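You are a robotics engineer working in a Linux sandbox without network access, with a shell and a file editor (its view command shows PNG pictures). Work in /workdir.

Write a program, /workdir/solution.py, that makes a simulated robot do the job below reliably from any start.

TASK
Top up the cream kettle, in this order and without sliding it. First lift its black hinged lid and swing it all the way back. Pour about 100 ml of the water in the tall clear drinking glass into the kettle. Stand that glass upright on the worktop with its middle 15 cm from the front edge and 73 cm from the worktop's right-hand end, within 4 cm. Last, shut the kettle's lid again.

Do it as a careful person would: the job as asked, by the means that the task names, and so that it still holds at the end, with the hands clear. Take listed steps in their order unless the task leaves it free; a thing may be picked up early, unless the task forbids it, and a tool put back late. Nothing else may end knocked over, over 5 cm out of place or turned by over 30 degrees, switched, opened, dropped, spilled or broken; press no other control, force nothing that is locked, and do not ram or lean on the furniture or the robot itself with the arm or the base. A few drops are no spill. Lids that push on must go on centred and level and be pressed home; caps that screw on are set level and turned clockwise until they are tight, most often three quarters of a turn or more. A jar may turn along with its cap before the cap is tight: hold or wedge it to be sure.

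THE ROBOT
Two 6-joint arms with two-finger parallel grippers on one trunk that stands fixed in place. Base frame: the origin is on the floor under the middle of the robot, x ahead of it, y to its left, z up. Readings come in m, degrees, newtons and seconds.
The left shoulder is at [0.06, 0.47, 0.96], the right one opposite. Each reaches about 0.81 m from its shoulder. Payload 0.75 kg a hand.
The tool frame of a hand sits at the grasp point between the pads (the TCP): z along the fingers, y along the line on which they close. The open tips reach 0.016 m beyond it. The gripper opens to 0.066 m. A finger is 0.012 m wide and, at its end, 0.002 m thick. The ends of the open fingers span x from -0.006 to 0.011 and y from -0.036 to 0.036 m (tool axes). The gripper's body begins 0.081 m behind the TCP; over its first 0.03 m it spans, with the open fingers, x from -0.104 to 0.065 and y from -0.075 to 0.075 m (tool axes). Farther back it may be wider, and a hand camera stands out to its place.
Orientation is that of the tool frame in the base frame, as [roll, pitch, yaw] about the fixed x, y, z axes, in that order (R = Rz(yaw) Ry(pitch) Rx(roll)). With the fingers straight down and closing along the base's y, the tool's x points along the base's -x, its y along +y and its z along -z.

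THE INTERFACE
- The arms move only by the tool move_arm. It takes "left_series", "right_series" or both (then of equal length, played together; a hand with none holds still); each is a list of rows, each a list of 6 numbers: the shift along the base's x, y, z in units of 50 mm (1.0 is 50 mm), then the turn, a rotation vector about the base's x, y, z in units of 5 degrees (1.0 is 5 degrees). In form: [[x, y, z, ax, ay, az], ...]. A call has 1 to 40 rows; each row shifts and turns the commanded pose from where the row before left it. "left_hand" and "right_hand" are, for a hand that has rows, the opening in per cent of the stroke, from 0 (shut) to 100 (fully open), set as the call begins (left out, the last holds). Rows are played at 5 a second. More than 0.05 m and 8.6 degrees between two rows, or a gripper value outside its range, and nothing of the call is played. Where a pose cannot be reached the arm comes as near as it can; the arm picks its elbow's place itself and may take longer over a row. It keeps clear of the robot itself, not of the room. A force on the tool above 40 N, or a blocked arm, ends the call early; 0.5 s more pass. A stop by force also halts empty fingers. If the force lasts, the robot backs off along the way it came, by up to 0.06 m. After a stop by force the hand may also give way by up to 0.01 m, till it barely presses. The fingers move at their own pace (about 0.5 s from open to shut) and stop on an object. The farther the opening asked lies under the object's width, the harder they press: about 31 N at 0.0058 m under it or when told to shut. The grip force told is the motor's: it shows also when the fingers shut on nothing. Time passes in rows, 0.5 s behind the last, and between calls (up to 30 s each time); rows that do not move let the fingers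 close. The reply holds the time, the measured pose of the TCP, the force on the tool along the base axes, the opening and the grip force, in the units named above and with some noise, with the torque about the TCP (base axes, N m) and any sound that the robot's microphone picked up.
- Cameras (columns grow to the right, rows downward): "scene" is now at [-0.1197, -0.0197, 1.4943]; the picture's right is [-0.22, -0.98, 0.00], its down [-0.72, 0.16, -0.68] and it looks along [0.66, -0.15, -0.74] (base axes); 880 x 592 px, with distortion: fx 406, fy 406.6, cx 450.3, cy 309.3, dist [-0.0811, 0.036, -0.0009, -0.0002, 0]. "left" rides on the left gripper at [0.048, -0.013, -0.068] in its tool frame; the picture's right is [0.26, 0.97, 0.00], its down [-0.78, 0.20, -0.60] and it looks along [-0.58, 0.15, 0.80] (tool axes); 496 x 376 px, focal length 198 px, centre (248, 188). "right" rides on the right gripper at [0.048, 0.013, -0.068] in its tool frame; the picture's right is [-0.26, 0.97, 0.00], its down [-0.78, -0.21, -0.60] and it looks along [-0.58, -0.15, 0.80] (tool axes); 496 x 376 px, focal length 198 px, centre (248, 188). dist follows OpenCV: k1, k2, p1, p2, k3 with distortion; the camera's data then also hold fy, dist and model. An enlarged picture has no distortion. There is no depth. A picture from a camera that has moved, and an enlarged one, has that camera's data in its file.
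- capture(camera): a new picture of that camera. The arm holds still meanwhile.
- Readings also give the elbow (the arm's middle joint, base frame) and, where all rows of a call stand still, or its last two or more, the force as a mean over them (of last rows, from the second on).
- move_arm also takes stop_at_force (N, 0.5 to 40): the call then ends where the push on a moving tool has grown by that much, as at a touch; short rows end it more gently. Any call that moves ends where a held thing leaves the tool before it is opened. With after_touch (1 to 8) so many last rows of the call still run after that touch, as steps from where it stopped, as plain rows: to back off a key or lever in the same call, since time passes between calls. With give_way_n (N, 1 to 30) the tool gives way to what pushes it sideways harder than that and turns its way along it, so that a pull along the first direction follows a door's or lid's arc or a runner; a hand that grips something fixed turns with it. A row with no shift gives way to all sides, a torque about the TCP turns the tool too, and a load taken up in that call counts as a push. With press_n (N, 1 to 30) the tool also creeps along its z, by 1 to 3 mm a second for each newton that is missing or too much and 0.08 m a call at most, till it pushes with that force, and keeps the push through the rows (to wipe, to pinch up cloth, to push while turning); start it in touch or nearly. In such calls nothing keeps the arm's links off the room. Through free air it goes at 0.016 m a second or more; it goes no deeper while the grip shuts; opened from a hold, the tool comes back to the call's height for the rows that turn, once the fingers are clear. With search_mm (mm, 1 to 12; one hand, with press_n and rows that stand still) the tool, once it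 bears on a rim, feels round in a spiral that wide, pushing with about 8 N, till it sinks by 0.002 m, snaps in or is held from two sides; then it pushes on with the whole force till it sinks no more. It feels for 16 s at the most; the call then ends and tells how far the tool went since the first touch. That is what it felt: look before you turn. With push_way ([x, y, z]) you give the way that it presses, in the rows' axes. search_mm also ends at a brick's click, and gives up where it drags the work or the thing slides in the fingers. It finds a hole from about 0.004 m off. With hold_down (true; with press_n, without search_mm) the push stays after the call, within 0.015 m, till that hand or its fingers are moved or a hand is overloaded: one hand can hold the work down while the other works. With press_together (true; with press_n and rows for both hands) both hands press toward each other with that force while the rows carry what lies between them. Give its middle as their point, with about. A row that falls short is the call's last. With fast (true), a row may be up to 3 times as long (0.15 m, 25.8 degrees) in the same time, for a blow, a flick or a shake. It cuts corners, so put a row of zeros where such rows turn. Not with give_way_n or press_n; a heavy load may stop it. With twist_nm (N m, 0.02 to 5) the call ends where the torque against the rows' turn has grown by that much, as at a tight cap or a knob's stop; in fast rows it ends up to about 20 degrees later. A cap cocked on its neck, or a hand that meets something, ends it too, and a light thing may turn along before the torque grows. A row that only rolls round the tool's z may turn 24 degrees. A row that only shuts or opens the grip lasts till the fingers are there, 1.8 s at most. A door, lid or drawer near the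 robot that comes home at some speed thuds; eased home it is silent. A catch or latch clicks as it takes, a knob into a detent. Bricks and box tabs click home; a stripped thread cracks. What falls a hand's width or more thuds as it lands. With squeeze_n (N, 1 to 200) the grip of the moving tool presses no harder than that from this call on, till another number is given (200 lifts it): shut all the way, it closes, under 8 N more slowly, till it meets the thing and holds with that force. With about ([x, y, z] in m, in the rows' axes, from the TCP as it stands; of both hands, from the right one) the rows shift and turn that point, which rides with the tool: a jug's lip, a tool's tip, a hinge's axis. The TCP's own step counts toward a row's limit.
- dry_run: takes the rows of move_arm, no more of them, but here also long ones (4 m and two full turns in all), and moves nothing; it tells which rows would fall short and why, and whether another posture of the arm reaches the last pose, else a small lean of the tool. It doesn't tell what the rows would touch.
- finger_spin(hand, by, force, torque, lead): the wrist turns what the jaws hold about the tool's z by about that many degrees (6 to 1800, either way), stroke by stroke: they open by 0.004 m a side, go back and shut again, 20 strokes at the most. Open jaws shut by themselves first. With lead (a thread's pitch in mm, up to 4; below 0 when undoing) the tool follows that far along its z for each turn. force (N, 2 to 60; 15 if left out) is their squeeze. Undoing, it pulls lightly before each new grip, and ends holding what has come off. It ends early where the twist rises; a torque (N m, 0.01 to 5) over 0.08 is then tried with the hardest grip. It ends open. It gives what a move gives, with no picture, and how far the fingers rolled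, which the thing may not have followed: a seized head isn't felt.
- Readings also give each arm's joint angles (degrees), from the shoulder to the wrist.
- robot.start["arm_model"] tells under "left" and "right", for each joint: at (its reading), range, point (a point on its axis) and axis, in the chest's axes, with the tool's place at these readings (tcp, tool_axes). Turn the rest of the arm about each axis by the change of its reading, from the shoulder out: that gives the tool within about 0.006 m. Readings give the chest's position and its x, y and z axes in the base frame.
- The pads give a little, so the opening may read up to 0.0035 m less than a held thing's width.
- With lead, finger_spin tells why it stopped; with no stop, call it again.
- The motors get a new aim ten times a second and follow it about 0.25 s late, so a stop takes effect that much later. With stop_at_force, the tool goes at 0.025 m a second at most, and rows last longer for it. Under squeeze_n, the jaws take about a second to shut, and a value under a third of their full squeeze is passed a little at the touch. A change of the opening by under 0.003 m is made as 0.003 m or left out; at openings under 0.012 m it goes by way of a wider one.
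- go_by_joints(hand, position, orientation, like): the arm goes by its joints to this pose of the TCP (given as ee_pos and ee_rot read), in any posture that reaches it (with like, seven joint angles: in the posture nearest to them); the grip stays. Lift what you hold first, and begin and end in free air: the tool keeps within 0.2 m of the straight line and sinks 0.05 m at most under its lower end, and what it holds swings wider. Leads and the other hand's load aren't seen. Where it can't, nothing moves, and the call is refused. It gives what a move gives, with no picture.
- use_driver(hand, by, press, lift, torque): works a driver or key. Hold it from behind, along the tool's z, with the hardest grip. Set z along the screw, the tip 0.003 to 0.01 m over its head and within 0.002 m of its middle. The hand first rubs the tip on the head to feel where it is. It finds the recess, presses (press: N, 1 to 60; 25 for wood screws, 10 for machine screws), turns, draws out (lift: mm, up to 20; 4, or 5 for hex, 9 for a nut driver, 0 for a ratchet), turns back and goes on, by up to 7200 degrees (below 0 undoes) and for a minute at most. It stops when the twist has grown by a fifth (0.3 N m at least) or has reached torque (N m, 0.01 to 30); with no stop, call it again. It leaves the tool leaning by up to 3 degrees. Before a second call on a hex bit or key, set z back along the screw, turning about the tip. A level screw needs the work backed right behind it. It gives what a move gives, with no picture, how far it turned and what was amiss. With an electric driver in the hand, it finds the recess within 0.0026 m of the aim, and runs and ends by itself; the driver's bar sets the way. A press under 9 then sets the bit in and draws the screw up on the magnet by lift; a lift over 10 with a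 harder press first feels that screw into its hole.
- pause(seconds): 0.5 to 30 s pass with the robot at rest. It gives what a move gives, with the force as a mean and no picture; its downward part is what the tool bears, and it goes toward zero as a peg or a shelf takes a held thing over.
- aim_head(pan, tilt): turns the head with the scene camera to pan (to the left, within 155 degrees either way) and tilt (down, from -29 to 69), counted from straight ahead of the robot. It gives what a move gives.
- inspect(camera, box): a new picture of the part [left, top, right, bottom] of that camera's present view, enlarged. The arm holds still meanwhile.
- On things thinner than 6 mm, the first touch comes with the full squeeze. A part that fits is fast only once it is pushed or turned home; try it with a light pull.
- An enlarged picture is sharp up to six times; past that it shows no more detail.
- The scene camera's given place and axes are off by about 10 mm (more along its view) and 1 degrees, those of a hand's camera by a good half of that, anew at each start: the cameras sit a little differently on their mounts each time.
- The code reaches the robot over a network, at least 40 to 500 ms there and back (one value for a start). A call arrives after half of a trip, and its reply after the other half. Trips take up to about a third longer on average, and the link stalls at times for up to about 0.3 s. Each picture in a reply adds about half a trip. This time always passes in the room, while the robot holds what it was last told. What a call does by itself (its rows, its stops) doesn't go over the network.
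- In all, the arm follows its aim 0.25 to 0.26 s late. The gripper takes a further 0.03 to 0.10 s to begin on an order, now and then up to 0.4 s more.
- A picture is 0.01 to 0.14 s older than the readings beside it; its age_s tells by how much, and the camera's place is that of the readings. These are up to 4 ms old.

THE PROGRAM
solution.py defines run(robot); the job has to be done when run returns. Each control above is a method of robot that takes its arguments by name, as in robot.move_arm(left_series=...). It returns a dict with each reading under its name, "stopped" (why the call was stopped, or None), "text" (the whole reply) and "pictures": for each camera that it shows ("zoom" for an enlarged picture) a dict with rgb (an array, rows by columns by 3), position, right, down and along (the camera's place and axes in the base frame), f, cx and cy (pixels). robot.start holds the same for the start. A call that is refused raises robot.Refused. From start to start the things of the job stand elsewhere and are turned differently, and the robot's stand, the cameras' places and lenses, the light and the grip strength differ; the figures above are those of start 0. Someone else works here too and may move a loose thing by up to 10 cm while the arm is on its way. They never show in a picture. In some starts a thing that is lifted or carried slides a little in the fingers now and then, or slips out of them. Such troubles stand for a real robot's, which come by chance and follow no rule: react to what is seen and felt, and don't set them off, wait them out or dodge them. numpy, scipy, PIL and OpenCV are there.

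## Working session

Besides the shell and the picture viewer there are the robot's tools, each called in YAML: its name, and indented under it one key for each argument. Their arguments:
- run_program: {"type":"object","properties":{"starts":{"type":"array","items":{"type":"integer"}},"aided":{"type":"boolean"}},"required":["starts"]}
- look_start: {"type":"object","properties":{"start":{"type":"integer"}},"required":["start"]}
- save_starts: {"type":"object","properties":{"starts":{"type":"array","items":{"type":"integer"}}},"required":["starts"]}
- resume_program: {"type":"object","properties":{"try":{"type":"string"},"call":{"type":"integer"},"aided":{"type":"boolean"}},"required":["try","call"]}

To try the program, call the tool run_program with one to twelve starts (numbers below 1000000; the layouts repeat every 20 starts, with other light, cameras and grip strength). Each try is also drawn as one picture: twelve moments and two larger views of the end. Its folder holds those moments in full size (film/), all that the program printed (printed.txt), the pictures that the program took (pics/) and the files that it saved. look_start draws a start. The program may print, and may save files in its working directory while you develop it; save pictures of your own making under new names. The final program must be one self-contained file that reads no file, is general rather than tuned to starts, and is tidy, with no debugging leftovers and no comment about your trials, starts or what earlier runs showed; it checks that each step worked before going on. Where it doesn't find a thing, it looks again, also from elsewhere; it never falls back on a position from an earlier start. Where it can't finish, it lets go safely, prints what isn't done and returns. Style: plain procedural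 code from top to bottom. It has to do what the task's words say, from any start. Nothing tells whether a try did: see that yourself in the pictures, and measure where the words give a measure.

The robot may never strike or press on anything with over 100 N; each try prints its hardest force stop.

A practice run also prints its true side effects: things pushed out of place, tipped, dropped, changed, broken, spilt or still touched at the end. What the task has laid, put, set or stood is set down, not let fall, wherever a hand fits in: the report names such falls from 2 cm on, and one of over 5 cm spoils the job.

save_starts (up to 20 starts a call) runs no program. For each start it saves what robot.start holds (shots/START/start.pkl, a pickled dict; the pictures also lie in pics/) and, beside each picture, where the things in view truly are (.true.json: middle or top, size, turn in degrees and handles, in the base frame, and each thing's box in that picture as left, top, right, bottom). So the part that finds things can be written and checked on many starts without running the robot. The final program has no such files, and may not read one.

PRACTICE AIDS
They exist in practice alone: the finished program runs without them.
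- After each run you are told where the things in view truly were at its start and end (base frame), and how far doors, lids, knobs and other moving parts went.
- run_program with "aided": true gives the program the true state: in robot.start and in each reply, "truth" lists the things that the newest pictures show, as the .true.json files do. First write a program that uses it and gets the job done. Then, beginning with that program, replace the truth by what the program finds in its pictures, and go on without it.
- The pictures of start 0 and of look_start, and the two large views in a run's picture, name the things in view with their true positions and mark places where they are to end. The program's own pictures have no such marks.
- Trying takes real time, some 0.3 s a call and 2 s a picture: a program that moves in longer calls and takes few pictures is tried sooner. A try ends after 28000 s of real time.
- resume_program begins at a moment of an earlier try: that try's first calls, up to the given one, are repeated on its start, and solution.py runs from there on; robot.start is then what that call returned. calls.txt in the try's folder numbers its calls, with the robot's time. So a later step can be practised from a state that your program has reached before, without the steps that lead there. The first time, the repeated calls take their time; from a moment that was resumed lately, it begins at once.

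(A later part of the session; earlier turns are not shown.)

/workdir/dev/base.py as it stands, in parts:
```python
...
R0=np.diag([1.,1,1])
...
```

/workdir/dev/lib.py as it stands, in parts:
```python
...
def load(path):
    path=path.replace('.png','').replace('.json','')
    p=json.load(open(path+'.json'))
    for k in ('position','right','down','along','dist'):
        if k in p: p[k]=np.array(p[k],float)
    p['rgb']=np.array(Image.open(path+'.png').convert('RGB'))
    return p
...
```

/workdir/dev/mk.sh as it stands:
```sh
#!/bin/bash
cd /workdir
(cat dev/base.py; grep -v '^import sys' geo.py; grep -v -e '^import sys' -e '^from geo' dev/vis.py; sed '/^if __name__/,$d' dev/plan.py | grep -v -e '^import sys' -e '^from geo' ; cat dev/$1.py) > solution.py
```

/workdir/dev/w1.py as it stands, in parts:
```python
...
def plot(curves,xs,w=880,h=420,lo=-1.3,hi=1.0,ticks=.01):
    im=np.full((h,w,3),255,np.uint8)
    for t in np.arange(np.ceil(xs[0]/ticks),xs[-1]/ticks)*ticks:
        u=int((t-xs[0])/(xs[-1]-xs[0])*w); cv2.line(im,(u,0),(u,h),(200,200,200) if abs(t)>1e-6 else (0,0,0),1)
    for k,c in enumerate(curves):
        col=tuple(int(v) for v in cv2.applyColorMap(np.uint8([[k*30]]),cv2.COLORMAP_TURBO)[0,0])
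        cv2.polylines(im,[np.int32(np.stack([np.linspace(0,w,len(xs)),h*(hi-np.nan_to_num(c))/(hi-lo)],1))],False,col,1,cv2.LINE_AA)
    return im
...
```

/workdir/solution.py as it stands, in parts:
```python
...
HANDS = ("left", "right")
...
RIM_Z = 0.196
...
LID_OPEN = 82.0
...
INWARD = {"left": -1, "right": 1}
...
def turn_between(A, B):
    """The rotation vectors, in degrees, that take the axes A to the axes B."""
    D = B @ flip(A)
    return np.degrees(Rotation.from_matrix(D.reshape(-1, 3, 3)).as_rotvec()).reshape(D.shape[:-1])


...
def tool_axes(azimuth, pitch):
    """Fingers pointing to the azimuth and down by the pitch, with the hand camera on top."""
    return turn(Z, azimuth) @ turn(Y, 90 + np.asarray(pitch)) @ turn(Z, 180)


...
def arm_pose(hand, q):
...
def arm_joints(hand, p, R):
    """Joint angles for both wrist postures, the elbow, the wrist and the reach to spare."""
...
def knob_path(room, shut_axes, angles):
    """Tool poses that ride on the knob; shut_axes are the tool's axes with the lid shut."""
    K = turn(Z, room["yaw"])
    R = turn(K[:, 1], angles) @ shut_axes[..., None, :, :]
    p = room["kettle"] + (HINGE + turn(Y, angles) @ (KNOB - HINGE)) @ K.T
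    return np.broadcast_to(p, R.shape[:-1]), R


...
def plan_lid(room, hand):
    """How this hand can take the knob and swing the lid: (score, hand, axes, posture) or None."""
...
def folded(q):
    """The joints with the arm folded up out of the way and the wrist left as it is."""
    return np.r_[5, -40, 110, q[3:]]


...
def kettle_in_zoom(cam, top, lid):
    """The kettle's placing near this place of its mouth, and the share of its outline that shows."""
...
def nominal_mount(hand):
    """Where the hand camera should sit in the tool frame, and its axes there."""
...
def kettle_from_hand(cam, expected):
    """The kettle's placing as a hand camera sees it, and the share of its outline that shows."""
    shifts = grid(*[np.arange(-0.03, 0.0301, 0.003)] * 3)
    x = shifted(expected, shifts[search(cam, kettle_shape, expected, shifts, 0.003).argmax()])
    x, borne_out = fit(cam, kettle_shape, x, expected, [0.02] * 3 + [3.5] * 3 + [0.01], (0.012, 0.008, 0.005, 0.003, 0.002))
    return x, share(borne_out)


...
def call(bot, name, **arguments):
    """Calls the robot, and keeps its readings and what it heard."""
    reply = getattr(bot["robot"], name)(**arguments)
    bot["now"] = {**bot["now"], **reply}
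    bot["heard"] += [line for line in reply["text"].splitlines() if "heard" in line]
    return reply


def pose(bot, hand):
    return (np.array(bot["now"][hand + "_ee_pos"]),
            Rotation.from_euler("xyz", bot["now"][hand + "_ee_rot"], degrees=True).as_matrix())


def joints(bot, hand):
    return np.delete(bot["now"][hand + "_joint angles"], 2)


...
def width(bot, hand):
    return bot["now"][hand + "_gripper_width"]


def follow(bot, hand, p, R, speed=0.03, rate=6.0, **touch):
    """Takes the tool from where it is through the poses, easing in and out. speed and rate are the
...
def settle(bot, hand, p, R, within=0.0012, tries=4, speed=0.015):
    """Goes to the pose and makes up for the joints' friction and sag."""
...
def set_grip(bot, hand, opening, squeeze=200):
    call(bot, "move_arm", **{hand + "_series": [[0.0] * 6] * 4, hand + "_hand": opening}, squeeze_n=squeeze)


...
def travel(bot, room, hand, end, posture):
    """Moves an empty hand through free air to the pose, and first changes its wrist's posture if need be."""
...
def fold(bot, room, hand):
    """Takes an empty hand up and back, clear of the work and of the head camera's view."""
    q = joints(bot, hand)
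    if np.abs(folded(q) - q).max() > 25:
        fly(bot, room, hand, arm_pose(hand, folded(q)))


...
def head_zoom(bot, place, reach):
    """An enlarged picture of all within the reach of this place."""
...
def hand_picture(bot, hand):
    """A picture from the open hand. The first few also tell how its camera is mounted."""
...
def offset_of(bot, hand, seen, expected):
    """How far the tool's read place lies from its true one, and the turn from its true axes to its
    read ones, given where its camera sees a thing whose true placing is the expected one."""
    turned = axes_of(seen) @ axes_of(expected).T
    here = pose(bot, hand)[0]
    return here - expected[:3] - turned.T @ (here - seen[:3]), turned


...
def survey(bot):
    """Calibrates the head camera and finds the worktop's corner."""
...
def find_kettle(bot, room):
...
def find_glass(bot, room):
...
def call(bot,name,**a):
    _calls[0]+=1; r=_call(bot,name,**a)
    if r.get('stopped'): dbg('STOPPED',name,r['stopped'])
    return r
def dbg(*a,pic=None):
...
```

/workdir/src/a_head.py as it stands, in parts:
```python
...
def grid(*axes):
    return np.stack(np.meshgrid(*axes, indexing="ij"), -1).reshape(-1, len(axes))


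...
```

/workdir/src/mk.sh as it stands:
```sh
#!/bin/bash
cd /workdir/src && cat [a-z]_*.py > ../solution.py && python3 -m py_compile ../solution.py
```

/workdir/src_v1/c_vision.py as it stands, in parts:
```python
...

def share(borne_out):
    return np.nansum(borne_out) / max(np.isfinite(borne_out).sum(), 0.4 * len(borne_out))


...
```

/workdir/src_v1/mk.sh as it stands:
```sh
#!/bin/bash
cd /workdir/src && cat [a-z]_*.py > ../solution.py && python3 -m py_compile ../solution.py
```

View /workdir/pics/z.png

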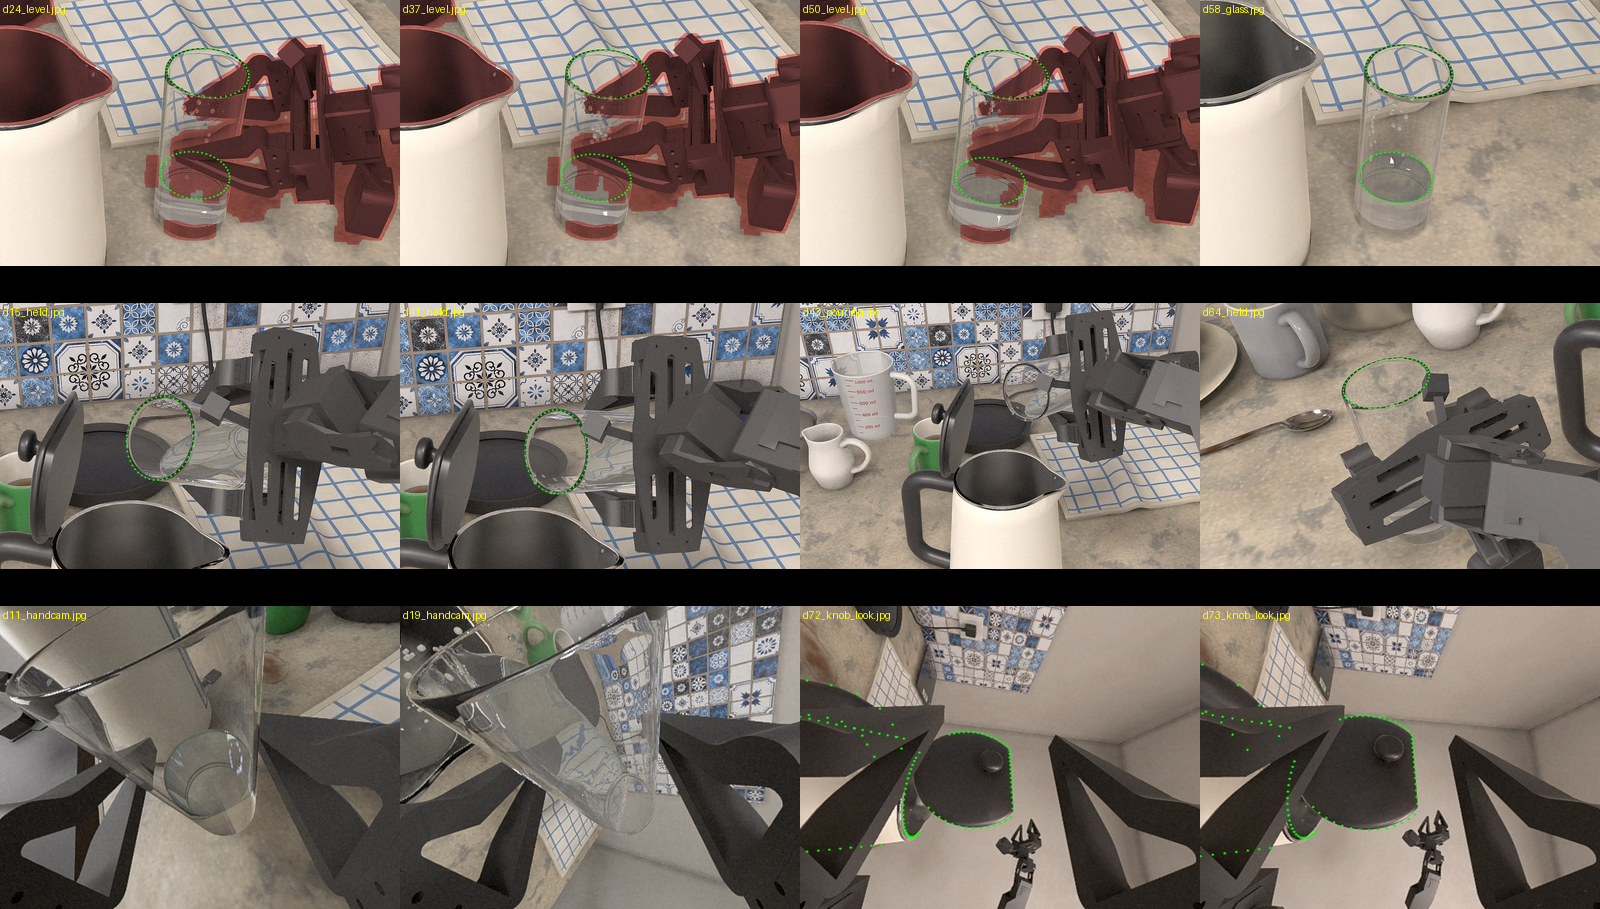

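```bash
cd /workdir && python3 - <<'E'
s=open('src/c_vision.py').read()
s=s.replace('''def share(borne_out):
    return np.nansum(borne_out) / max(np.isfinite(borne_out).sum(), 0.4 * len(borne_out))''','''def share(borne_out):
    """The part of the points in view that the picture bears out; too few in view count as missing."""
    return np.nansum(borne_out) / max(np.isfinite(borne_out).sum(), min(0.4 * len(borne_out), 50))''')
open('src/c_vision.py','w').write(s)
E
cat > dev/x_lid.py <<'E'

def kpose(bot, room):
    z = head_zoom(bot, room['kettle'] + Z * .146, .18)
    return kettle_in_zoom(z, room['kettle'] + Z * RIM_Z, room['lid'])[0]
def swing2(bot, room, goal, V):
    plans = [plan for plan in (plan_lid(room, hand) for hand in HANDS) if plan]
    _, hand, axes, posture = max(plans, key=lambda plan: plan[0])
    lid = room["lid"]
    knob, R = (part[0] for part in knob_path(room, axes, [lid]))
    rise = R[:, 0] if lid else Z
    expected = np.r_[room["kettle"] + Z * RIM_Z, room["yaw"], 0, 0, lid]
    travel(bot, room, hand, (knob - R[:, 2] * 0.06 + rise * 0.035, R), posture)
    for back, up in ((0.04, 0.025), (0, 0)):
        cam = hand_picture(bot, hand)
        seen, shown = kettle_from_hand(cam, expected)
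        off, turned = offset_of(bot, hand, seen, expected)
        dbg('knob look', hand, shown, off, turn_between(np.eye(3), turned), pic=(cam, kettle_shape, seen))
        settle(bot, hand, knob + off - R[:, 2] * back + rise * up, turned @ R, 0.003 if back else 0.0012)
    set_grip(bot, hand, 0, V['sq'])
    dbg('knob grip', width(bot, hand), pic=(call(bot, "capture", camera=hand)["pictures"][hand], None, None))
    here, held = pose(bot, hand)
    T = held @ R.T if V.get('turned') else np.eye(3)
    try:
        cuts = np.linspace(lid, goal, V['n'] + 1)
        for a, b in zip(cuts, cuts[1:]):
            p, Q = knob_path(room, axes, np.linspace(a, b, 22 // V['n'] + 1)[1:])
            p = here + (p - knob) @ T.T; Q = T @ Q @ R.T @ T.T @ held
            follow(bot, hand, p, Q, 0.012, 4.0, **V.get('kw', {}))
            dbg('   seg', b, 'err tool mm', (pose(bot, hand)[0] - p[-1]) @ Q[-1] * 1000, turn_between(Q[-1], pose(bot, hand)[1]), width(bot, hand), bot['now'][hand + '_ft_force'])
    except Trouble as t:
        dbg(t)
    dbg('swung', width(bot, hand), bot['heard'], pic=(call(bot, "capture", camera=hand)["pictures"][hand], None, None)); bot['heard'] = []
    set_grip(bot, hand, 100)
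    room["lid"] = LID_OPEN if goal > 45 else 0.0
    here, R = pose(bot, hand)
    follow(bot, hand, here - R[:, 2] * 0.06 + R[:, 0] * 0.025, R)
    dbg('released', bot['heard']); bot['heard'] = []
    fold(bot, room, hand)
def run(robot):
    bot = {"robot": robot, "now": robot.start, "heard": [], "head": np.zeros(6), "grip": None,
           "mount": {hand: (*nominal_mount(hand), 0.0) for hand in HANDS},
           "fingers": {hand: [robot.start["pictures"][hand]] for hand in HANDS}}
    room = survey(bot); find_kettle(bot, room); find_glass(bot, room)
    try:
        for V in VARIANTS:
            for goal in (V['open'], V['shut']):
                k0, y0 = room['kettle'], room['yaw']
                swing2(bot, room, goal, V); find_kettle(bot, room)
                dbg('RESULT', V, goal, 'lid', room['lid'], 'moved', (room['kettle'] - k0)[:2] * 1000, room['yaw'] - y0)
    except Trouble as t:
        dbg('TROUBLE', t)
VARIANTS = [dict(sq=5, n=1, open=80, shut=4, turned=1), dict(sq=2.5, n=1, open=80, shut=4, turned=1), dict(sq=5, n=5, open=80, shut=4, turned=1),
            dict(sq=2.5, n=5, open=80, shut=4, turned=1)]
E
src/mk.sh && cat dev/x_lid.py >> solution.py
```

```text
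(no output)
```

run_program:
  starts: [0,1]

```text
start 0: the program ran to its end; ended at 265 s after 165 calls; force stops 0; side effects: none; picture: runs/011_start0/film.png
truly, at the start (base frame, m): kettle lid middle [0.438, -0.089, 1.109], turned to -0.0 degrees (shut 0.0, open 82.0); tall glass middle [0.45, -0.25, 0.985], turned -62.0 degrees; kettle middle [0.449, -0.063, 1.008], turned 68.0 degrees; deep worktop top [0.67, 0.12, 0.91], turned -90.0 degrees; dirty teaspoon middle [0.6, 0.34, 0.917], turned -78.0 degrees
truly, at the end (base frame, m): kettle lid middle [0.436, -0.089, 1.109], turned to -0.0 degrees (shut 0.0, open 82.0); tall glass middle [0.45, -0.25, 0.985], turned -62.0 degrees; kettle middle [0.448, -0.063, 1.008], turned 66.0 degrees; deep worktop top [0.67, 0.12, 0.91], turned -90.0 degrees
truly, parts that move: kettle lid turns from 0 (shut) to 82 (open) degrees: -0 at the start, -0 to 81.9 on the way, -0 at the end; tea drawer slides from 0 (shut) to 400 (open) mm: 0 at the start, 0 to 0 on the way, 0 at the end

start 1: the program ran to its end; ended at 281 s after 153 calls; force stops 0; side effects: none; picture: runs/011_start1/film.png
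truly, at the start (base frame, m): kettle lid middle [0.432, -0.031, 1.109], turned to -0.0 degrees (shut 0.0, open 82.0); tall glass middle [0.346, -0.356, 0.985], turned 45.0 degrees; kettle middle [0.441, -0.058, 1.008], turned -70.0 degrees; deep worktop top [0.62, 0.12, 0.91], turned -90.0 degrees; dirty teaspoon middle [0.55, 0.34, 0.917], turned -78.0 degrees; dirty cereal bowl middle [0.652, 0.482, 0.95], turned -90.0 degrees; kettle switch middle [0.358, -0.113, 0.932], turned to -0.0 degrees (shut 0.0, open 14.0); dirty side plate middle [0.655, 0.485, 0.92], turned -50.0 degrees; dish towel middle [0.645, -0.372, 0.914], its own corners [[0.511, -0.21, 0.913], [0.521, -0.544, 0.913], [0.779, -0.533, 0.913], [0.767, -0.199, 0.914]], 99% lying open; cutlery drawer middle [0.443, 0.534, 0.748], slid to 0.0 (shut 0.0, open 0.4); dirty mug middle [0.665, 0.325, 0.957], turned -140.0 degrees
truly, at the end (base frame, m): kettle lid middle [0.434, -0.002, 1.109], turned to -0.0 degrees (shut 0.0, open 82.0); tall glass middle [0.346, -0.356, 0.985], turned 45.0 degrees; kettle middle [0.445, -0.028, 1.008], turned -66.0 degrees; deep worktop top [0.62, 0.12, 0.91], turned -90.0 degrees; dirty teaspoon middle [0.55, 0.34, 0.917], turned -78.0 degrees; dirty cereal bowl middle [0.652, 0.482, 0.95], turned -90.0 degrees; dirty side plate middle [0.655, 0.485, 0.92], turned -50.0 degrees; cutlery drawer middle [0.443, 0.534, 0.748], slid to 0.0 (shut 0.0, open 0.4); dirty mug middle [0.665, 0.325, 0.957], turned -140.0 degrees
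truly, parts that move: kettle lid turns from 0 (shut) to 82 (open) degrees: -0 at the start, -0 to 82 on the way, -0 at the end; kettle switch turns from 0 (shut) to 14 (open) degrees: -0 at the start, -0 to -0 on the way, 0 at the end; cutlery drawer slides from 0 (shut) to 400 (open) mm: 0 at the start, 0 to 0 on the way, 0 at the end; tea drawer slides from 0 (shut) to 400 (open) mm: 0 at the start, 0 to 0 on the way, 0 at the end
```

```bash
cd /workdir/runs && for d in 011_start0 011_start1; do grep -v 'd[0-9]* kettle' $d/log.txt | cut -c1-170; done
```

```text
[6] corner ((0.29100000000000015), (-0.5779999999999997)) head [ 0.0041 -0.0051  0.0102 -0.1106  0.5436  0.3426]
[10] d02 glass [ 0.4485 -0.2493  1.0596  0.0002 -0.015  -0.0502  0.0748] 0.958 0.896 161.017
[13] mount left [-0.0018  0.0017 -0.0033] [(1.0), (0.868421052631579)]
[13] d03 knob look left 0.982 [-0.0079 -0.012   0.0077] [ 1.5405 -2.0612 -0.0228]
[16] d04 knob look left 0.887 [-0.0099 -0.0143  0.007 ] [ 3.1869 -2.8494 -2.3529]
[20] d05 knob grip 0.019
[21]    seg 80.0 err tool mm [-15.3563  -6.8048   4.031 ] [0.8814 0.7621 0.0751] 0.018 [7.1, -14.7, 1.1]
[22] d06 swung 0.018 []
[24] released ['heard: click']
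[27] RESULT {'sq': 5, 'n': 1, 'open': 80, 'shut': 4, 'turned': 1} 80 lid 0 moved [ 0.3993 -3.5016] 2.212
[30] d08 knob look left 1.0 [-0.008  -0.0122  0.0078] [ 1.5647 -2.2107  0.0057]
[34] d09 knob look left 0.667 [-0.0096 -0.0086  0.0074] [ 1.0597 -2.9689 -1.0033]
[40] d10 knob grip 0.02
[41]    seg 4.0 err tool mm [-5.4769  1.5241  3.0935] [ 0.3643 -0.1786  0.0947] 0.02 [2.0, -6.7, 1.5]
[42] d11 swung 0.02 []
[44] released []
[47] RESULT {'sq': 5, 'n': 1, 'open': 80, 'shut': 4, 'turned': 1} 4 lid 0 moved [-0.0688  0.0593] -0.075
[49] d13 knob look left 0.982 [-0.0076 -0.0122  0.0076] [ 1.5055 -2.0123  0.0617]
[54] d14 knob look left 0.648 [-0.0095 -0.0088  0.0073] [ 1.0442 -2.8217 -1.1936]
[60] d15 knob grip 0.02
[61]    seg 80.0 err tool mm [-10.4336  -1.3794   1.9476] [0.9222 0.8912 0.1661] 0.02 [7.2, -15.9, 2.7]
[62] d16 swung 0.02 []
[64] released ['heard: click']
[67] RESULT {'sq': 2.5, 'n': 1, 'open': 80, 'shut': 4, 'turned': 1} 80 lid 0 moved [ 0.4429 -0.0639] 0.506
[70] d18 knob look left 0.981 [-0.0081 -0.012   0.0076] [ 1.4878 -2.209   0.0031]
[72] d19 knob look left 0.671 [-0.0102 -0.0087  0.0071] [ 1.1364 -3.0452 -1.257 ]
[77] d20 knob grip 0.021
[78]    seg 4.0 err tool mm [-7.8835  1.5774  5.136 ] [ 0.927  -0.1591  0.0367] 0.02 [5.7, -19.6, 5.7]
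[79] d21 swung 0.02 []
[81] released []
[84] RESULT {'sq': 2.5, 'n': 1, 'open': 80, 'shut': 4, 'turned': 1} 4 lid 0 moved [0.1329 0.0927] -0.009
[86] d23 knob look left 0.98 [-0.0084 -0.0121  0.0073] [ 1.5718 -2.2533  0.002 ]
[88] d24 knob look left 0.662 [-0.0101 -0.0087  0.0072] [ 1.0398 -3.042  -1.3024]
[92] d25 knob grip 0.021
[93]    seg 16.0 err tool mm [-11.7557   2.1093   5.4496] [ 1.6916 -0.282  -0.1576] 0.02 [6.5, -24.2, 8.1]
[94]    seg 32.0 err tool mm [-8.2616 -0.1357  3.2007] [-0.109   1.2067  0.4305] 0.02 [8.1, -26.8, 5.7]
[95]    seg 48.0 err tool mm [-2.8244 -2.5227  2.2856] [0.247  0.4568 0.3533] 0.02 [6.4, -19.4, 1.2]
[96]    seg 64.0 err tool mm [-0.1717 -6.867   3.7812] [0.4524 0.8084 0.9968] 0.02 [9.6, -21.5, -1.9]
[97]    seg 80.0 err tool mm [-2.2842 -8.0701  2.7081] [0.776  0.8499 0.4447] 0.02 [15.9, -23.0, -3.4]
[98] d26 swung 0.02 []
[100] released []
[103] RESULT {'sq': 5, 'n': 5, 'open': 80, 'shut': 4, 'turned': 1} 80 lid 82 moved [1.3459 3.4546] -2.083
[105] d28 knob look left 0.517 [-0.0114 -0.0101 -0.0057] [ 0.6198 -2.6988 -2.7663]
[108] d29 knob look left 0.547 [-0.0131 -0.0111 -0.0019] [ 1.9707 -1.1045 -1.6927]
[111] d30 knob grip 0.021
[112]    seg 66.4 err tool mm [ 5.5503  0.8525 -0.6377] [-0.3875 -0.0778  0.3719] 0.021 [-7.4, 15.1, -0.1]
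[113]    seg 50.8 err tool mm [-0.3935  3.51   -1.1246] [-0.1405 -0.1358 -0.5418] 0.021 [-4.4, 13.6, 0.9]
[114]    seg 35.2 err tool mm [-1.8232  1.2265 -0.5793] [ 0.3671 -0.2389 -0.563 ] 0.02 [-5.7, 15.0, -0.3]
[115]    seg 19.6 err tool mm [-0.299   0.5635  0.953 ] [-0.3662 -0.0037 -0.0584] 0.02 [-6.4, 17.2, 0.8]
[116]    seg 4.0 err tool mm [ 2.1303  1.019  -1.8207] [-0.8828  0.0503 -0.3289] 0.021 [-5.2, 17.2, 0.0]
[117] d31 swung 0.021 ['heard: click']
[119] released []
[122] RESULT {'sq': 5, 'n': 5, 'open': 80, 'shut': 4, 'turned': 1} 4 lid 0 moved [-3.9267 -0.3512] -2.639
[124] d33 knob look left 1.0 [-0.0089 -0.0123  0.0069] [ 1.5878 -2.2655  0.0037]
[127] d34 knob look left 0.634 [-0.0096 -0.009   0.0068] [ 1.1029 -2.7076 -1.3317]
[131] d35 knob grip 0.021
[132]    seg 16.0 err tool mm [-13.9929   1.4754   6.4809] [ 2.1093 -0.147  -0.2094] 0.019 [8.5, -26.1, 5.4]
[133]    seg 32.0 err tool mm [-7.0543 -1.5101  4.888 ] [-0.0308  1.2922  0.7754] 0.02 [6.9, -22.4, 2.9]
[134]    seg 48.0 err tool mm [-0.3601 -5.4606  3.1928] [0.1798 0.5103 1.1578] 0.019 [11.3, -22.5, -0.4]
[135]    seg 64.0 err tool mm [-5.6586 -6.9636  3.8321] [0.6985 0.6739 0.5098] 0.019 [12.4, -21.0, -4.0]
[136]    seg 80.0 err tool mm [-5.9097 -9.6249  2.9667] [1.0476 1.0121 0.2061] 0.019 [18.5, -25.0, -6.6]
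[137] d36 swung 0.019 []
[139] released ['heard: click']
[142] RESULT {'sq': 2.5, 'n': 5, 'open': 80, 'shut': 4, 'turned': 1} 80 lid 0 moved [-0.7741  0.3066] -0.274
[145] d38 knob look left 1.0 [-0.0082 -0.0122  0.0071] [ 1.5363 -2.154  -0.    ]
[148] d39 knob look left 0.653 [-0.0095 -0.0091  0.0065] [ 1.111  -2.731  -1.3065]
[154] d40 knob grip 0.021
[155]    seg 0.8 err tool mm [-0.364   0.2727  0.7583] [-0.1686 -0.1013  0.1324] 0.021 [0.6, -10.4, 5.3]
[156]    seg 1.6 err tool mm [-2.4298  0.9626  1.7095] [ 0.4242 -0.0865 -0.0016] 0.021 [0.7, -3.8, 1.0]
[157]    seg 2.4 err tool mm [-4.0195  1.2268  2.1756] [ 0.5397  0.0201 -0.083 ] 0.021 [8.9, -25.5, 6.3]
[158]    seg 3.2 err tool mm [-5.4407  1.5133  2.508 ] [ 0.6014  0.2337 -0.2538] 0.02 [9.1, -27.4, 4.8]
[159]    seg 4.0 err tool mm [-6.2744  1.648   2.7235] [0.2632 0.3817 0.1124] 0.02 [3.6, -15.4, -0.9]
[160] d41 swung 0.02 []
[162] released []
[165] RESULT {'sq': 2.5, 'n': 5, 'open': 80, 'shut': 4, 'turned': 1} 4 lid 0 moved [-0.0595  0.0188] -0.041
[6] corner ((0.2410000000000001), (-0.5799999999999997)) head [-0.006   0.0039 -0.0017  0.057  -0.5385 -0.183 ]
[10] d02 glass [ 0.346  -0.357   1.0593  0.0003 -0.0298 -0.1783  0.0639] 0.979 0.896 189.168
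[13] mount right [-0.0032  0.0026  0.0027] [(0.9605263157894737), (0.75)]
[13] d03 knob look right 0.728 [-0.0019  0.0073  0.0055] [ 0.9077 -0.0712  0.7141]
[16] d04 knob look right 0.795 [-0.0035  0.0078  0.0036] [ 1.1744 -0.8906 -0.1556]
[20] d05 knob grip 0.02
[21]    seg 80.0 err tool mm [-1.8217  3.5866  6.5898] [-0.3291  0.8979 -0.5566] 0.018 [10.9, 14.5, 10.2]
[22] d06 swung 0.018 []
[24] released []
[27] RESULT {'sq': 5, 'n': 1, 'open': 80, 'shut': 4, 'turned': 1} 80 lid 82 moved [-1.6289  0.9206] -0.92
[29] d08 knob look right 0.525 [-0.0019  0.0047  0.0041] [ 0.6094  0.9273 -0.9543]
[31] d09 knob look right 0.465 [0.0018 0.0158 0.0054] [-0.7722  0.0812 -1.3025]
[37] d10 knob grip 0.019
[38]    seg 4.0 err tool mm [4.5391 4.0582 0.4358] [0.4532 1.5948 1.1323] 0.018 [-9.7, -29.7, -5.8]
[39] d11 swung 0.018 []
[41] released ['heard: click']
[44] RESULT {'sq': 5, 'n': 1, 'open': 80, 'shut': 4, 'turned': 1} 4 lid 0 moved [ 4.1142 11.7622] 4.911
[46] d13 knob look right 0.667 [-0.0024  0.0076  0.0057] [ 0.9694 -0.165   0.5814]
[48] d14 knob look right 0.787 [-0.0044  0.0079  0.0037] [ 1.389  -1.0452 -0.8181]
[52] d15 knob grip 0.021
[53]    seg 80.0 err tool mm [-1.5899 -1.0012  4.2745] [-0.0268  0.4447 -1.0808] 0.02 [10.2, 12.1, 11.9]
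[54] d16 swung 0.02 []
[56] released []
[59] RESULT {'sq': 2.5, 'n': 1, 'open': 80, 'shut': 4, 'turned': 1} 80 lid 82 moved [-1.296   1.6739] -1.216
[61] d18 knob look right 0.552 [-0.0026  0.0048  0.0033] [ 0.7757  0.6961 -1.4837]
[63] d19 knob look right 0.537 [-0.0034  0.0052  0.0042] [-0.0806  0.5546 -1.8763]
[69] d20 knob grip 0.021
[70]    seg 4.0 err tool mm [0.6826 2.6352 1.2333] [-0.201   0.9157  0.8676] 0.021 [-8.8, -30.0, -5.1]
[71] d21 swung 0.021 []
[73] released ['heard: click']
[76] RESULT {'sq': 2.5, 'n': 1, 'open': 80, 'shut': 4, 'turned': 1} 4 lid 0 moved [ 1.9373 -0.5163] 1.014
[78] d23 knob look right 0.667 [-0.0025  0.0077  0.0054] [ 1.0844 -0.204   0.269 ]
[80] d24 knob look right 0.76 [-0.004   0.0079  0.0033] [ 1.463  -1.0738 -0.5559]
[86] d25 knob grip 0.02
[87]    seg 16.0 err tool mm [-15.7219  -2.9455   7.9198] [-1.598   0.4801  0.0484] 0.019 [9.2, 26.9, 7.7]
[88]    seg 32.0 err tool mm [-1.3808 -0.5619  4.5254] [-0.1867  0.191  -0.8358] 0.019 [13.1, 24.7, 6.4]
[89]    seg 48.0 err tool mm [0.4444 1.1956 2.2666] [-0.0119  0.7052 -0.7276] 0.019 [16.3, 25.5, 8.6]
[90]    seg 64.0 err tool mm [-0.5972  2.0721  2.126 ] [-0.5038  0.1713 -0.6105] 0.02 [14.6, 20.7, 6.4]
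[91]    seg 80.0 err tool mm [-2.0929  2.3543  0.965 ] [ 0.2785  0.9152 -0.8022] 0.02 [14.8, 18.9, 4.6]
[92] d26 swung 0.02 []
[94] released []
[97] RESULT {'sq': 5, 'n': 5, 'open': 80, 'shut': 4, 'turned': 1} 80 lid 82 moved [-2.3763 -1.7904] -3.465
[99] d28 knob look right 0.494 [-0.0012  0.0039  0.004 ] [ 0.9092  1.1292 -0.5125]
[101] d29 knob look right 0.562 [-0.0047  0.0057  0.0044] [ 0.0236  0.3897 -2.1398]
[104] d30 knob grip 0.022
[105]    seg 66.4 err tool mm [-1.1164  0.7865  0.5751] [0.0268 0.0883 0.0546] 0.022 [-11.1, -17.5, -7.7]
[106]    seg 50.8 err tool mm [0.5047 1.7721 1.0286] [0.1332 0.4599 0.2309] 0.021 [-11.4, -22.6, -9.1]
[107]    seg 35.2 err tool mm [2.2301 1.9132 3.5398] [-0.4331  0.2135  0.1585] 0.021 [-9.9, -26.1, -11.1]
[108]    seg 19.6 err tool mm [2.8741 0.1919 1.6617] [ 0.1229 -0.2425  0.1835] 0.021 [-6.3, -21.6, -5.2]
[109]    seg 4.0 err tool mm [ 3.6747 -1.9267 -3.8748] [0.4044 0.0859 1.3092] 0.021 [-5.9, -24.7, -3.2]
[110] d31 swung 0.021 []
[112] released ['heard: click']
[115] RESULT {'sq': 5, 'n': 5, 'open': 80, 'shut': 4, 'turned': 1} 4 lid 0 moved [0.2105 8.1999] 6.811
[117] d33 knob look right 0.635 [-0.0024  0.0076  0.0058] [ 0.9878 -0.108   0.806 ]
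[119] d34 knob look right 0.763 [-0.0049  0.0078  0.0037] [ 1.6235 -1.2451 -1.1055]
[123] d35 knob grip 0.02
[124]    seg 16.0 err tool mm [-18.0689  -3.2924   8.0236] [-2.141   0.3622 -0.0991] 0.019 [10.4, 28.0, 7.9]
[125]    seg 32.0 err tool mm [ 0.098  -1.6882  1.7736] [ 0.3918  0.1976 -0.1366] 0.02 [10.9, 24.5, 8.8]
[126]    seg 48.0 err tool mm [ 3.0411 -0.4227  0.4289] [ 0.0229  0.2218 -0.8423] 0.02 [14.5, 24.8, 10.2]
[127]    seg 64.0 err tool mm [1.4307 0.2951 0.9192] [-0.0676  0.3358 -0.7897] 0.02 [16.4, 20.8, 11.6]
[128]    seg 80.0 err tool mm [0.0832 0.7567 0.201 ] [ 0.1008  0.7933 -0.6459] 0.02 [13.5, 15.7, 8.6]
[129] d36 swung 0.02 []
[131] released []
[134] RESULT {'sq': 2.5, 'n': 5, 'open': 80, 'shut': 4, 'turned': 1} 80 lid 82 moved [-1.1292 -1.3089] -3.344
[136] d38 knob look right 0.586 [-0.0022  0.005   0.0033] [ 0.5997  0.7234 -1.2932]
[138] d39 knob look right 0.567 [-0.0047  0.006   0.0042] [-0.4128  0.2164 -2.514 ]
[142] d40 knob grip 0.021
[143]    seg 66.4 err tool mm [-0.3425  0.9219  0.1902] [0.22   0.5539 0.2696] 0.021 [-12.5, -19.5, -9.7]
[144]    seg 50.8 err tool mm [1.1314 1.9864 2.6811] [-0.1531  0.0418  0.4014] 0.021 [-12.0, -24.8, -17.6]
[145]    seg 35.2 err tool mm [2.7834 1.7758 1.2828] [-0.0847 -0.0963  0.121 ] 0.021 [-10.3, -27.9, -17.7]
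[146]    seg 19.6 err tool mm [ 1.2945 -2.514  -2.9338] [ 0.1079 -0.1929  0.6683] 0.021 [-10.2, -31.5, -10.0]
[147]    seg 4.0 err tool mm [ 1.7103 -2.3198 -3.7209] [ 0.0166 -0.0125  0.6581] 0.021 [-10.0, -30.0, -6.1]
[148] d41 swung 0.021 []
[150] released ['heard: click']
[153] RESULT {'sq': 2.5, 'n': 5, 'open': 80, 'shut': 4, 'turned': 1} 4 lid 0 moved [2.088  9.4673] 0.744
```

```bash
cd /workdir
cat > dev/x_fric.py <<'E'

def run(robot):
    import pickle
    bot = {"robot": robot, "now": robot.start, "heard": []}
    room = dict(edge=.3, end=-.58, kettle=np.array([.45, -.03, .91]), yaw=0, lid=0, glass=None)
    rng = np.random.default_rng(1); log = []
    for hand in HANDS:
        s = INWARD[hand]
        p0 = np.array([.33, -s * .07, 1.26]); R0 = tool_axes(s * 10, 22)
        q0 = arm_joints(hand, p0, R0)[0][0 if hand == 'left' else 1]
        for qq in (folded(q0), q0):
            p, R = arm_pose(hand, qq)
            call(bot, "go_by_joints", hand=hand, position=p.tolist(), like=np.insert(qq, 2, 0).tolist(), orientation=Rotation.from_matrix(R).as_euler("xyz", degrees=True).tolist())
            log.append((hand, qq, joints(bot, hand), pose(bot, hand), bot['now'][hand + '_ft_force'], bot['now'][hand + '_ft_torque'], 0))
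        q = q0.copy(); sg = np.ones(6)
        for k in range(45):
            if k % 5 == 0: sg = np.where(np.abs(q - q0) > 2, -np.sign(q - q0), rng.choice([-1, 1], 6))
            n = 1 if k < 30 else 4
            q = q + sg * (0.7 if k < 30 else 1.2)
            p1, R1 = arm_pose(hand, q)
            row = np.r_[(p1 - p) / .05, turn_between(R, R1) / 5] / n; p, R = p1, R1
            call(bot, 'move_arm', **{hand + '_series': [row.tolist()] * n})
            log.append((hand, q, joints(bot, hand), pose(bot, hand), bot['now'][hand + '_ft_force'], bot['now'][hand + '_ft_torque'], n))
        qq = folded(q0); p, R = arm_pose(hand, qq)
        call(bot, "go_by_joints", hand=hand, position=p.tolist(), like=np.insert(qq, 2, 0).tolist(), orientation=Rotation.from_matrix(R).as_euler("xyz", degrees=True).tolist())
        log.append((hand, qq, joints(bot, hand), pose(bot, hand), bot['now'][hand + '_ft_force'], bot['now'][hand + '_ft_torque'], 0))
    pickle.dump(log, open('fric.pkl', 'wb'))
E
src/mk.sh && cat dev/x_fric.py >> solution.py
```

```text
(no output)
```

run_program:
  starts: [0,1,2]

```text
start 0: the program ran to its end; ended at 106 s after 96 calls; force stops 0; side effects: none; picture: runs/012_start0/film.png
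truly, at the start (base frame, m): kettle lid middle [0.438, -0.089, 1.109], turned to -0.0 degrees (shut 0.0, open 82.0); tall glass middle [0.45, -0.25, 0.985], turned -62.0 degrees; kettle middle [0.449, -0.063, 1.008], turned 68.0 degrees; deep worktop top [0.67, 0.12, 0.91], turned -90.0 degrees; dirty teaspoon middle [0.6, 0.34, 0.917], turned -78.0 degrees
truly, at the end (base frame, m): kettle lid middle [0.438, -0.089, 1.109], turned to -0.0 degrees (shut 0.0, open 82.0); tall glass middle [0.45, -0.25, 0.985], turned -62.0 degrees; kettle middle [0.449, -0.063, 1.008], turned 68.0 degrees; deep worktop top [0.67, 0.12, 0.91], turned -90.0 degrees
truly, parts that move: kettle lid turns from 0 (shut) to 82 (open) degrees: -0 at the start, -0 to -0 on the way, -0 at the end

start 1: the program ran to its end; ended at 119 s after 96 calls; force stops 0; side effects: none; picture: runs/012_start1/film.png
truly, at the start (base frame, m): kettle lid middle [0.432, -0.031, 1.109], turned to -0.0 degrees (shut 0.0, open 82.0); tall glass middle [0.346, -0.356, 0.985], turned 45.0 degrees; kettle middle [0.441, -0.058, 1.008], turned -70.0 degrees; deep worktop top [0.62, 0.12, 0.91], turned -90.0 degrees; dirty teaspoon middle [0.55, 0.34, 0.917], turned -78.0 degrees; dirty cereal bowl middle [0.652, 0.482, 0.95], turned -90.0 degrees; kettle switch middle [0.358, -0.113, 0.932], turned to -0.0 degrees (shut 0.0, open 14.0); dirty side plate middle [0.655, 0.485, 0.92], turned -50.0 degrees; dish towel middle [0.645, -0.372, 0.914], its own corners [[0.511, -0.21, 0.913], [0.521, -0.544, 0.913], [0.779, -0.533, 0.913], [0.767, -0.199, 0.914]], 99% lying open; cutlery drawer middle [0.443, 0.534, 0.748], slid to 0.0 (shut 0.0, open 0.4); dirty mug middle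 [0.665, 0.325, 0.957], turned -140.0 degrees
truly, at the end (base frame, m): kettle lid middle [0.432, -0.031, 1.109], turned to -0.0 degrees (shut 0.0, open 82.0); tall glass middle [0.346, -0.356, 0.985], turned 45.0 degrees; kettle middle [0.441, -0.058, 1.008], turned -70.0 degrees; deep worktop top [0.62, 0.12, 0.91], turned -90.0 degrees
truly, parts that move: kettle lid turns from 0 (shut) to 82 (open) degrees: -0 at the start, -0 to -0 on the way, -0 at the end; kettle switch turns from 0 (shut) to 14 (open) degrees: -0 at the start, -0 to -0 on the way, -0 at the end; cutlery drawer slides from 0 (shut) to 400 (open) mm: 0 at the start, 0 to 0 on the way, 0 at the end

start 2: the program ran to its end; ended at 113 s after 96 calls; force stops 0; side effects: none; picture: runs/012_start2/film.png
truly, at the start (base frame, m): kettle lid middle [0.423, 0.02, 1.109], turned to -0.0 degrees (shut 0.0, open 82.0); tall glass middle [0.411, -0.327, 0.985], turned -132.0 degrees; kettle middle [0.449, 0.008, 1.008], turned -24.0 degrees; deep worktop top [0.62, 0.17, 0.91], turned -90.0 degrees; dirty teaspoon middle [0.55, 0.39, 0.917], turned -78.0 degrees; dirty cereal bowl middle [0.652, 0.532, 0.95], turned -90.0 degrees; dirty side plate middle [0.655, 0.535, 0.92], turned -50.0 degrees; dirty mug middle [0.665, 0.375, 0.957], turned -140.0 degrees; dish towel middle [0.645, -0.322, 0.914], its own corners [[0.511, -0.16, 0.913], [0.521, -0.494, 0.913], [0.779, -0.483, 0.913], [0.767, -0.149, 0.914]], 99% lying open; cutlery drawer middle [0.443, 0.584, 0.748], slid to 0.0 (shut 0.0, open 0.4)
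truly, at the end (base frame, m): kettle lid middle [0.423, 0.02, 1.109], turned to -0.0 degrees (shut 0.0, open 82.0); tall glass middle [0.411, -0.327, 0.985], turned -132.0 degrees; kettle middle [0.449, 0.008, 1.008], turned -24.0 degrees; deep worktop top [0.62, 0.17, 0.91], turned -90.0 degrees
truly, parts that move: kettle lid turns from 0 (shut) to 82 (open) degrees: -0 at the start, -0 to -0 on the way, -0 at the end; cutlery drawer slides from 0 (shut) to 400 (open) mm: 0 at the start, 0 to 0 on the way, 0 at the end; kettle switch turns from 0 (shut) to 14 (open) degrees: -0 at the start, -0 to -0 on the way, -0 at the end
```

```bash
cd /workdir/dev && cat > a_fric.py <<'E'
from lib import *
import matplotlib; matplotlib.use('Agg'); import matplotlib.pyplot as plt
fig,ax=plt.subplots(6,2,figsize=(15,11))
for s in (0,1,2):
    L=pickle.load(open(f'../runs/012_start{s}/fric.pkl','rb'))
    for c,h in enumerate(HANDS):
        l=[x for x in L if x[0]==h]; qc=np.array([x[1] for x in l]); qm=np.array([x[2] for x in l])
        if s==0: print(h,qc[1],'fk err',np.abs(np.array([arm_pose(h,x[2])[0]-x[3][0] for x in l])).max(0))
        for j in range(6):
            ax[j,c].plot(qc[:,j]-qm[:,j],'.-')
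            if s==0: ax[j,c].plot(np.r_[0,np.sign(np.diff(qc[:,j]))]*.3,'k:'); ax[j,c].grid()
plt.tight_layout(); plt.savefig('../pics/z.png',dpi=90)
E
python3 a_fric.py
```

```text
Traceback (most recent call last):
  File "/workdir/dev/a_fric.py", line 2, in <module>
    import matplotlib; matplotlib.use('Agg'); import matplotlib.pyplot as plt
    ^^^^^^^^^^^^^^^^^
ModuleNotFoundError: No module named 'matplotlib'
```

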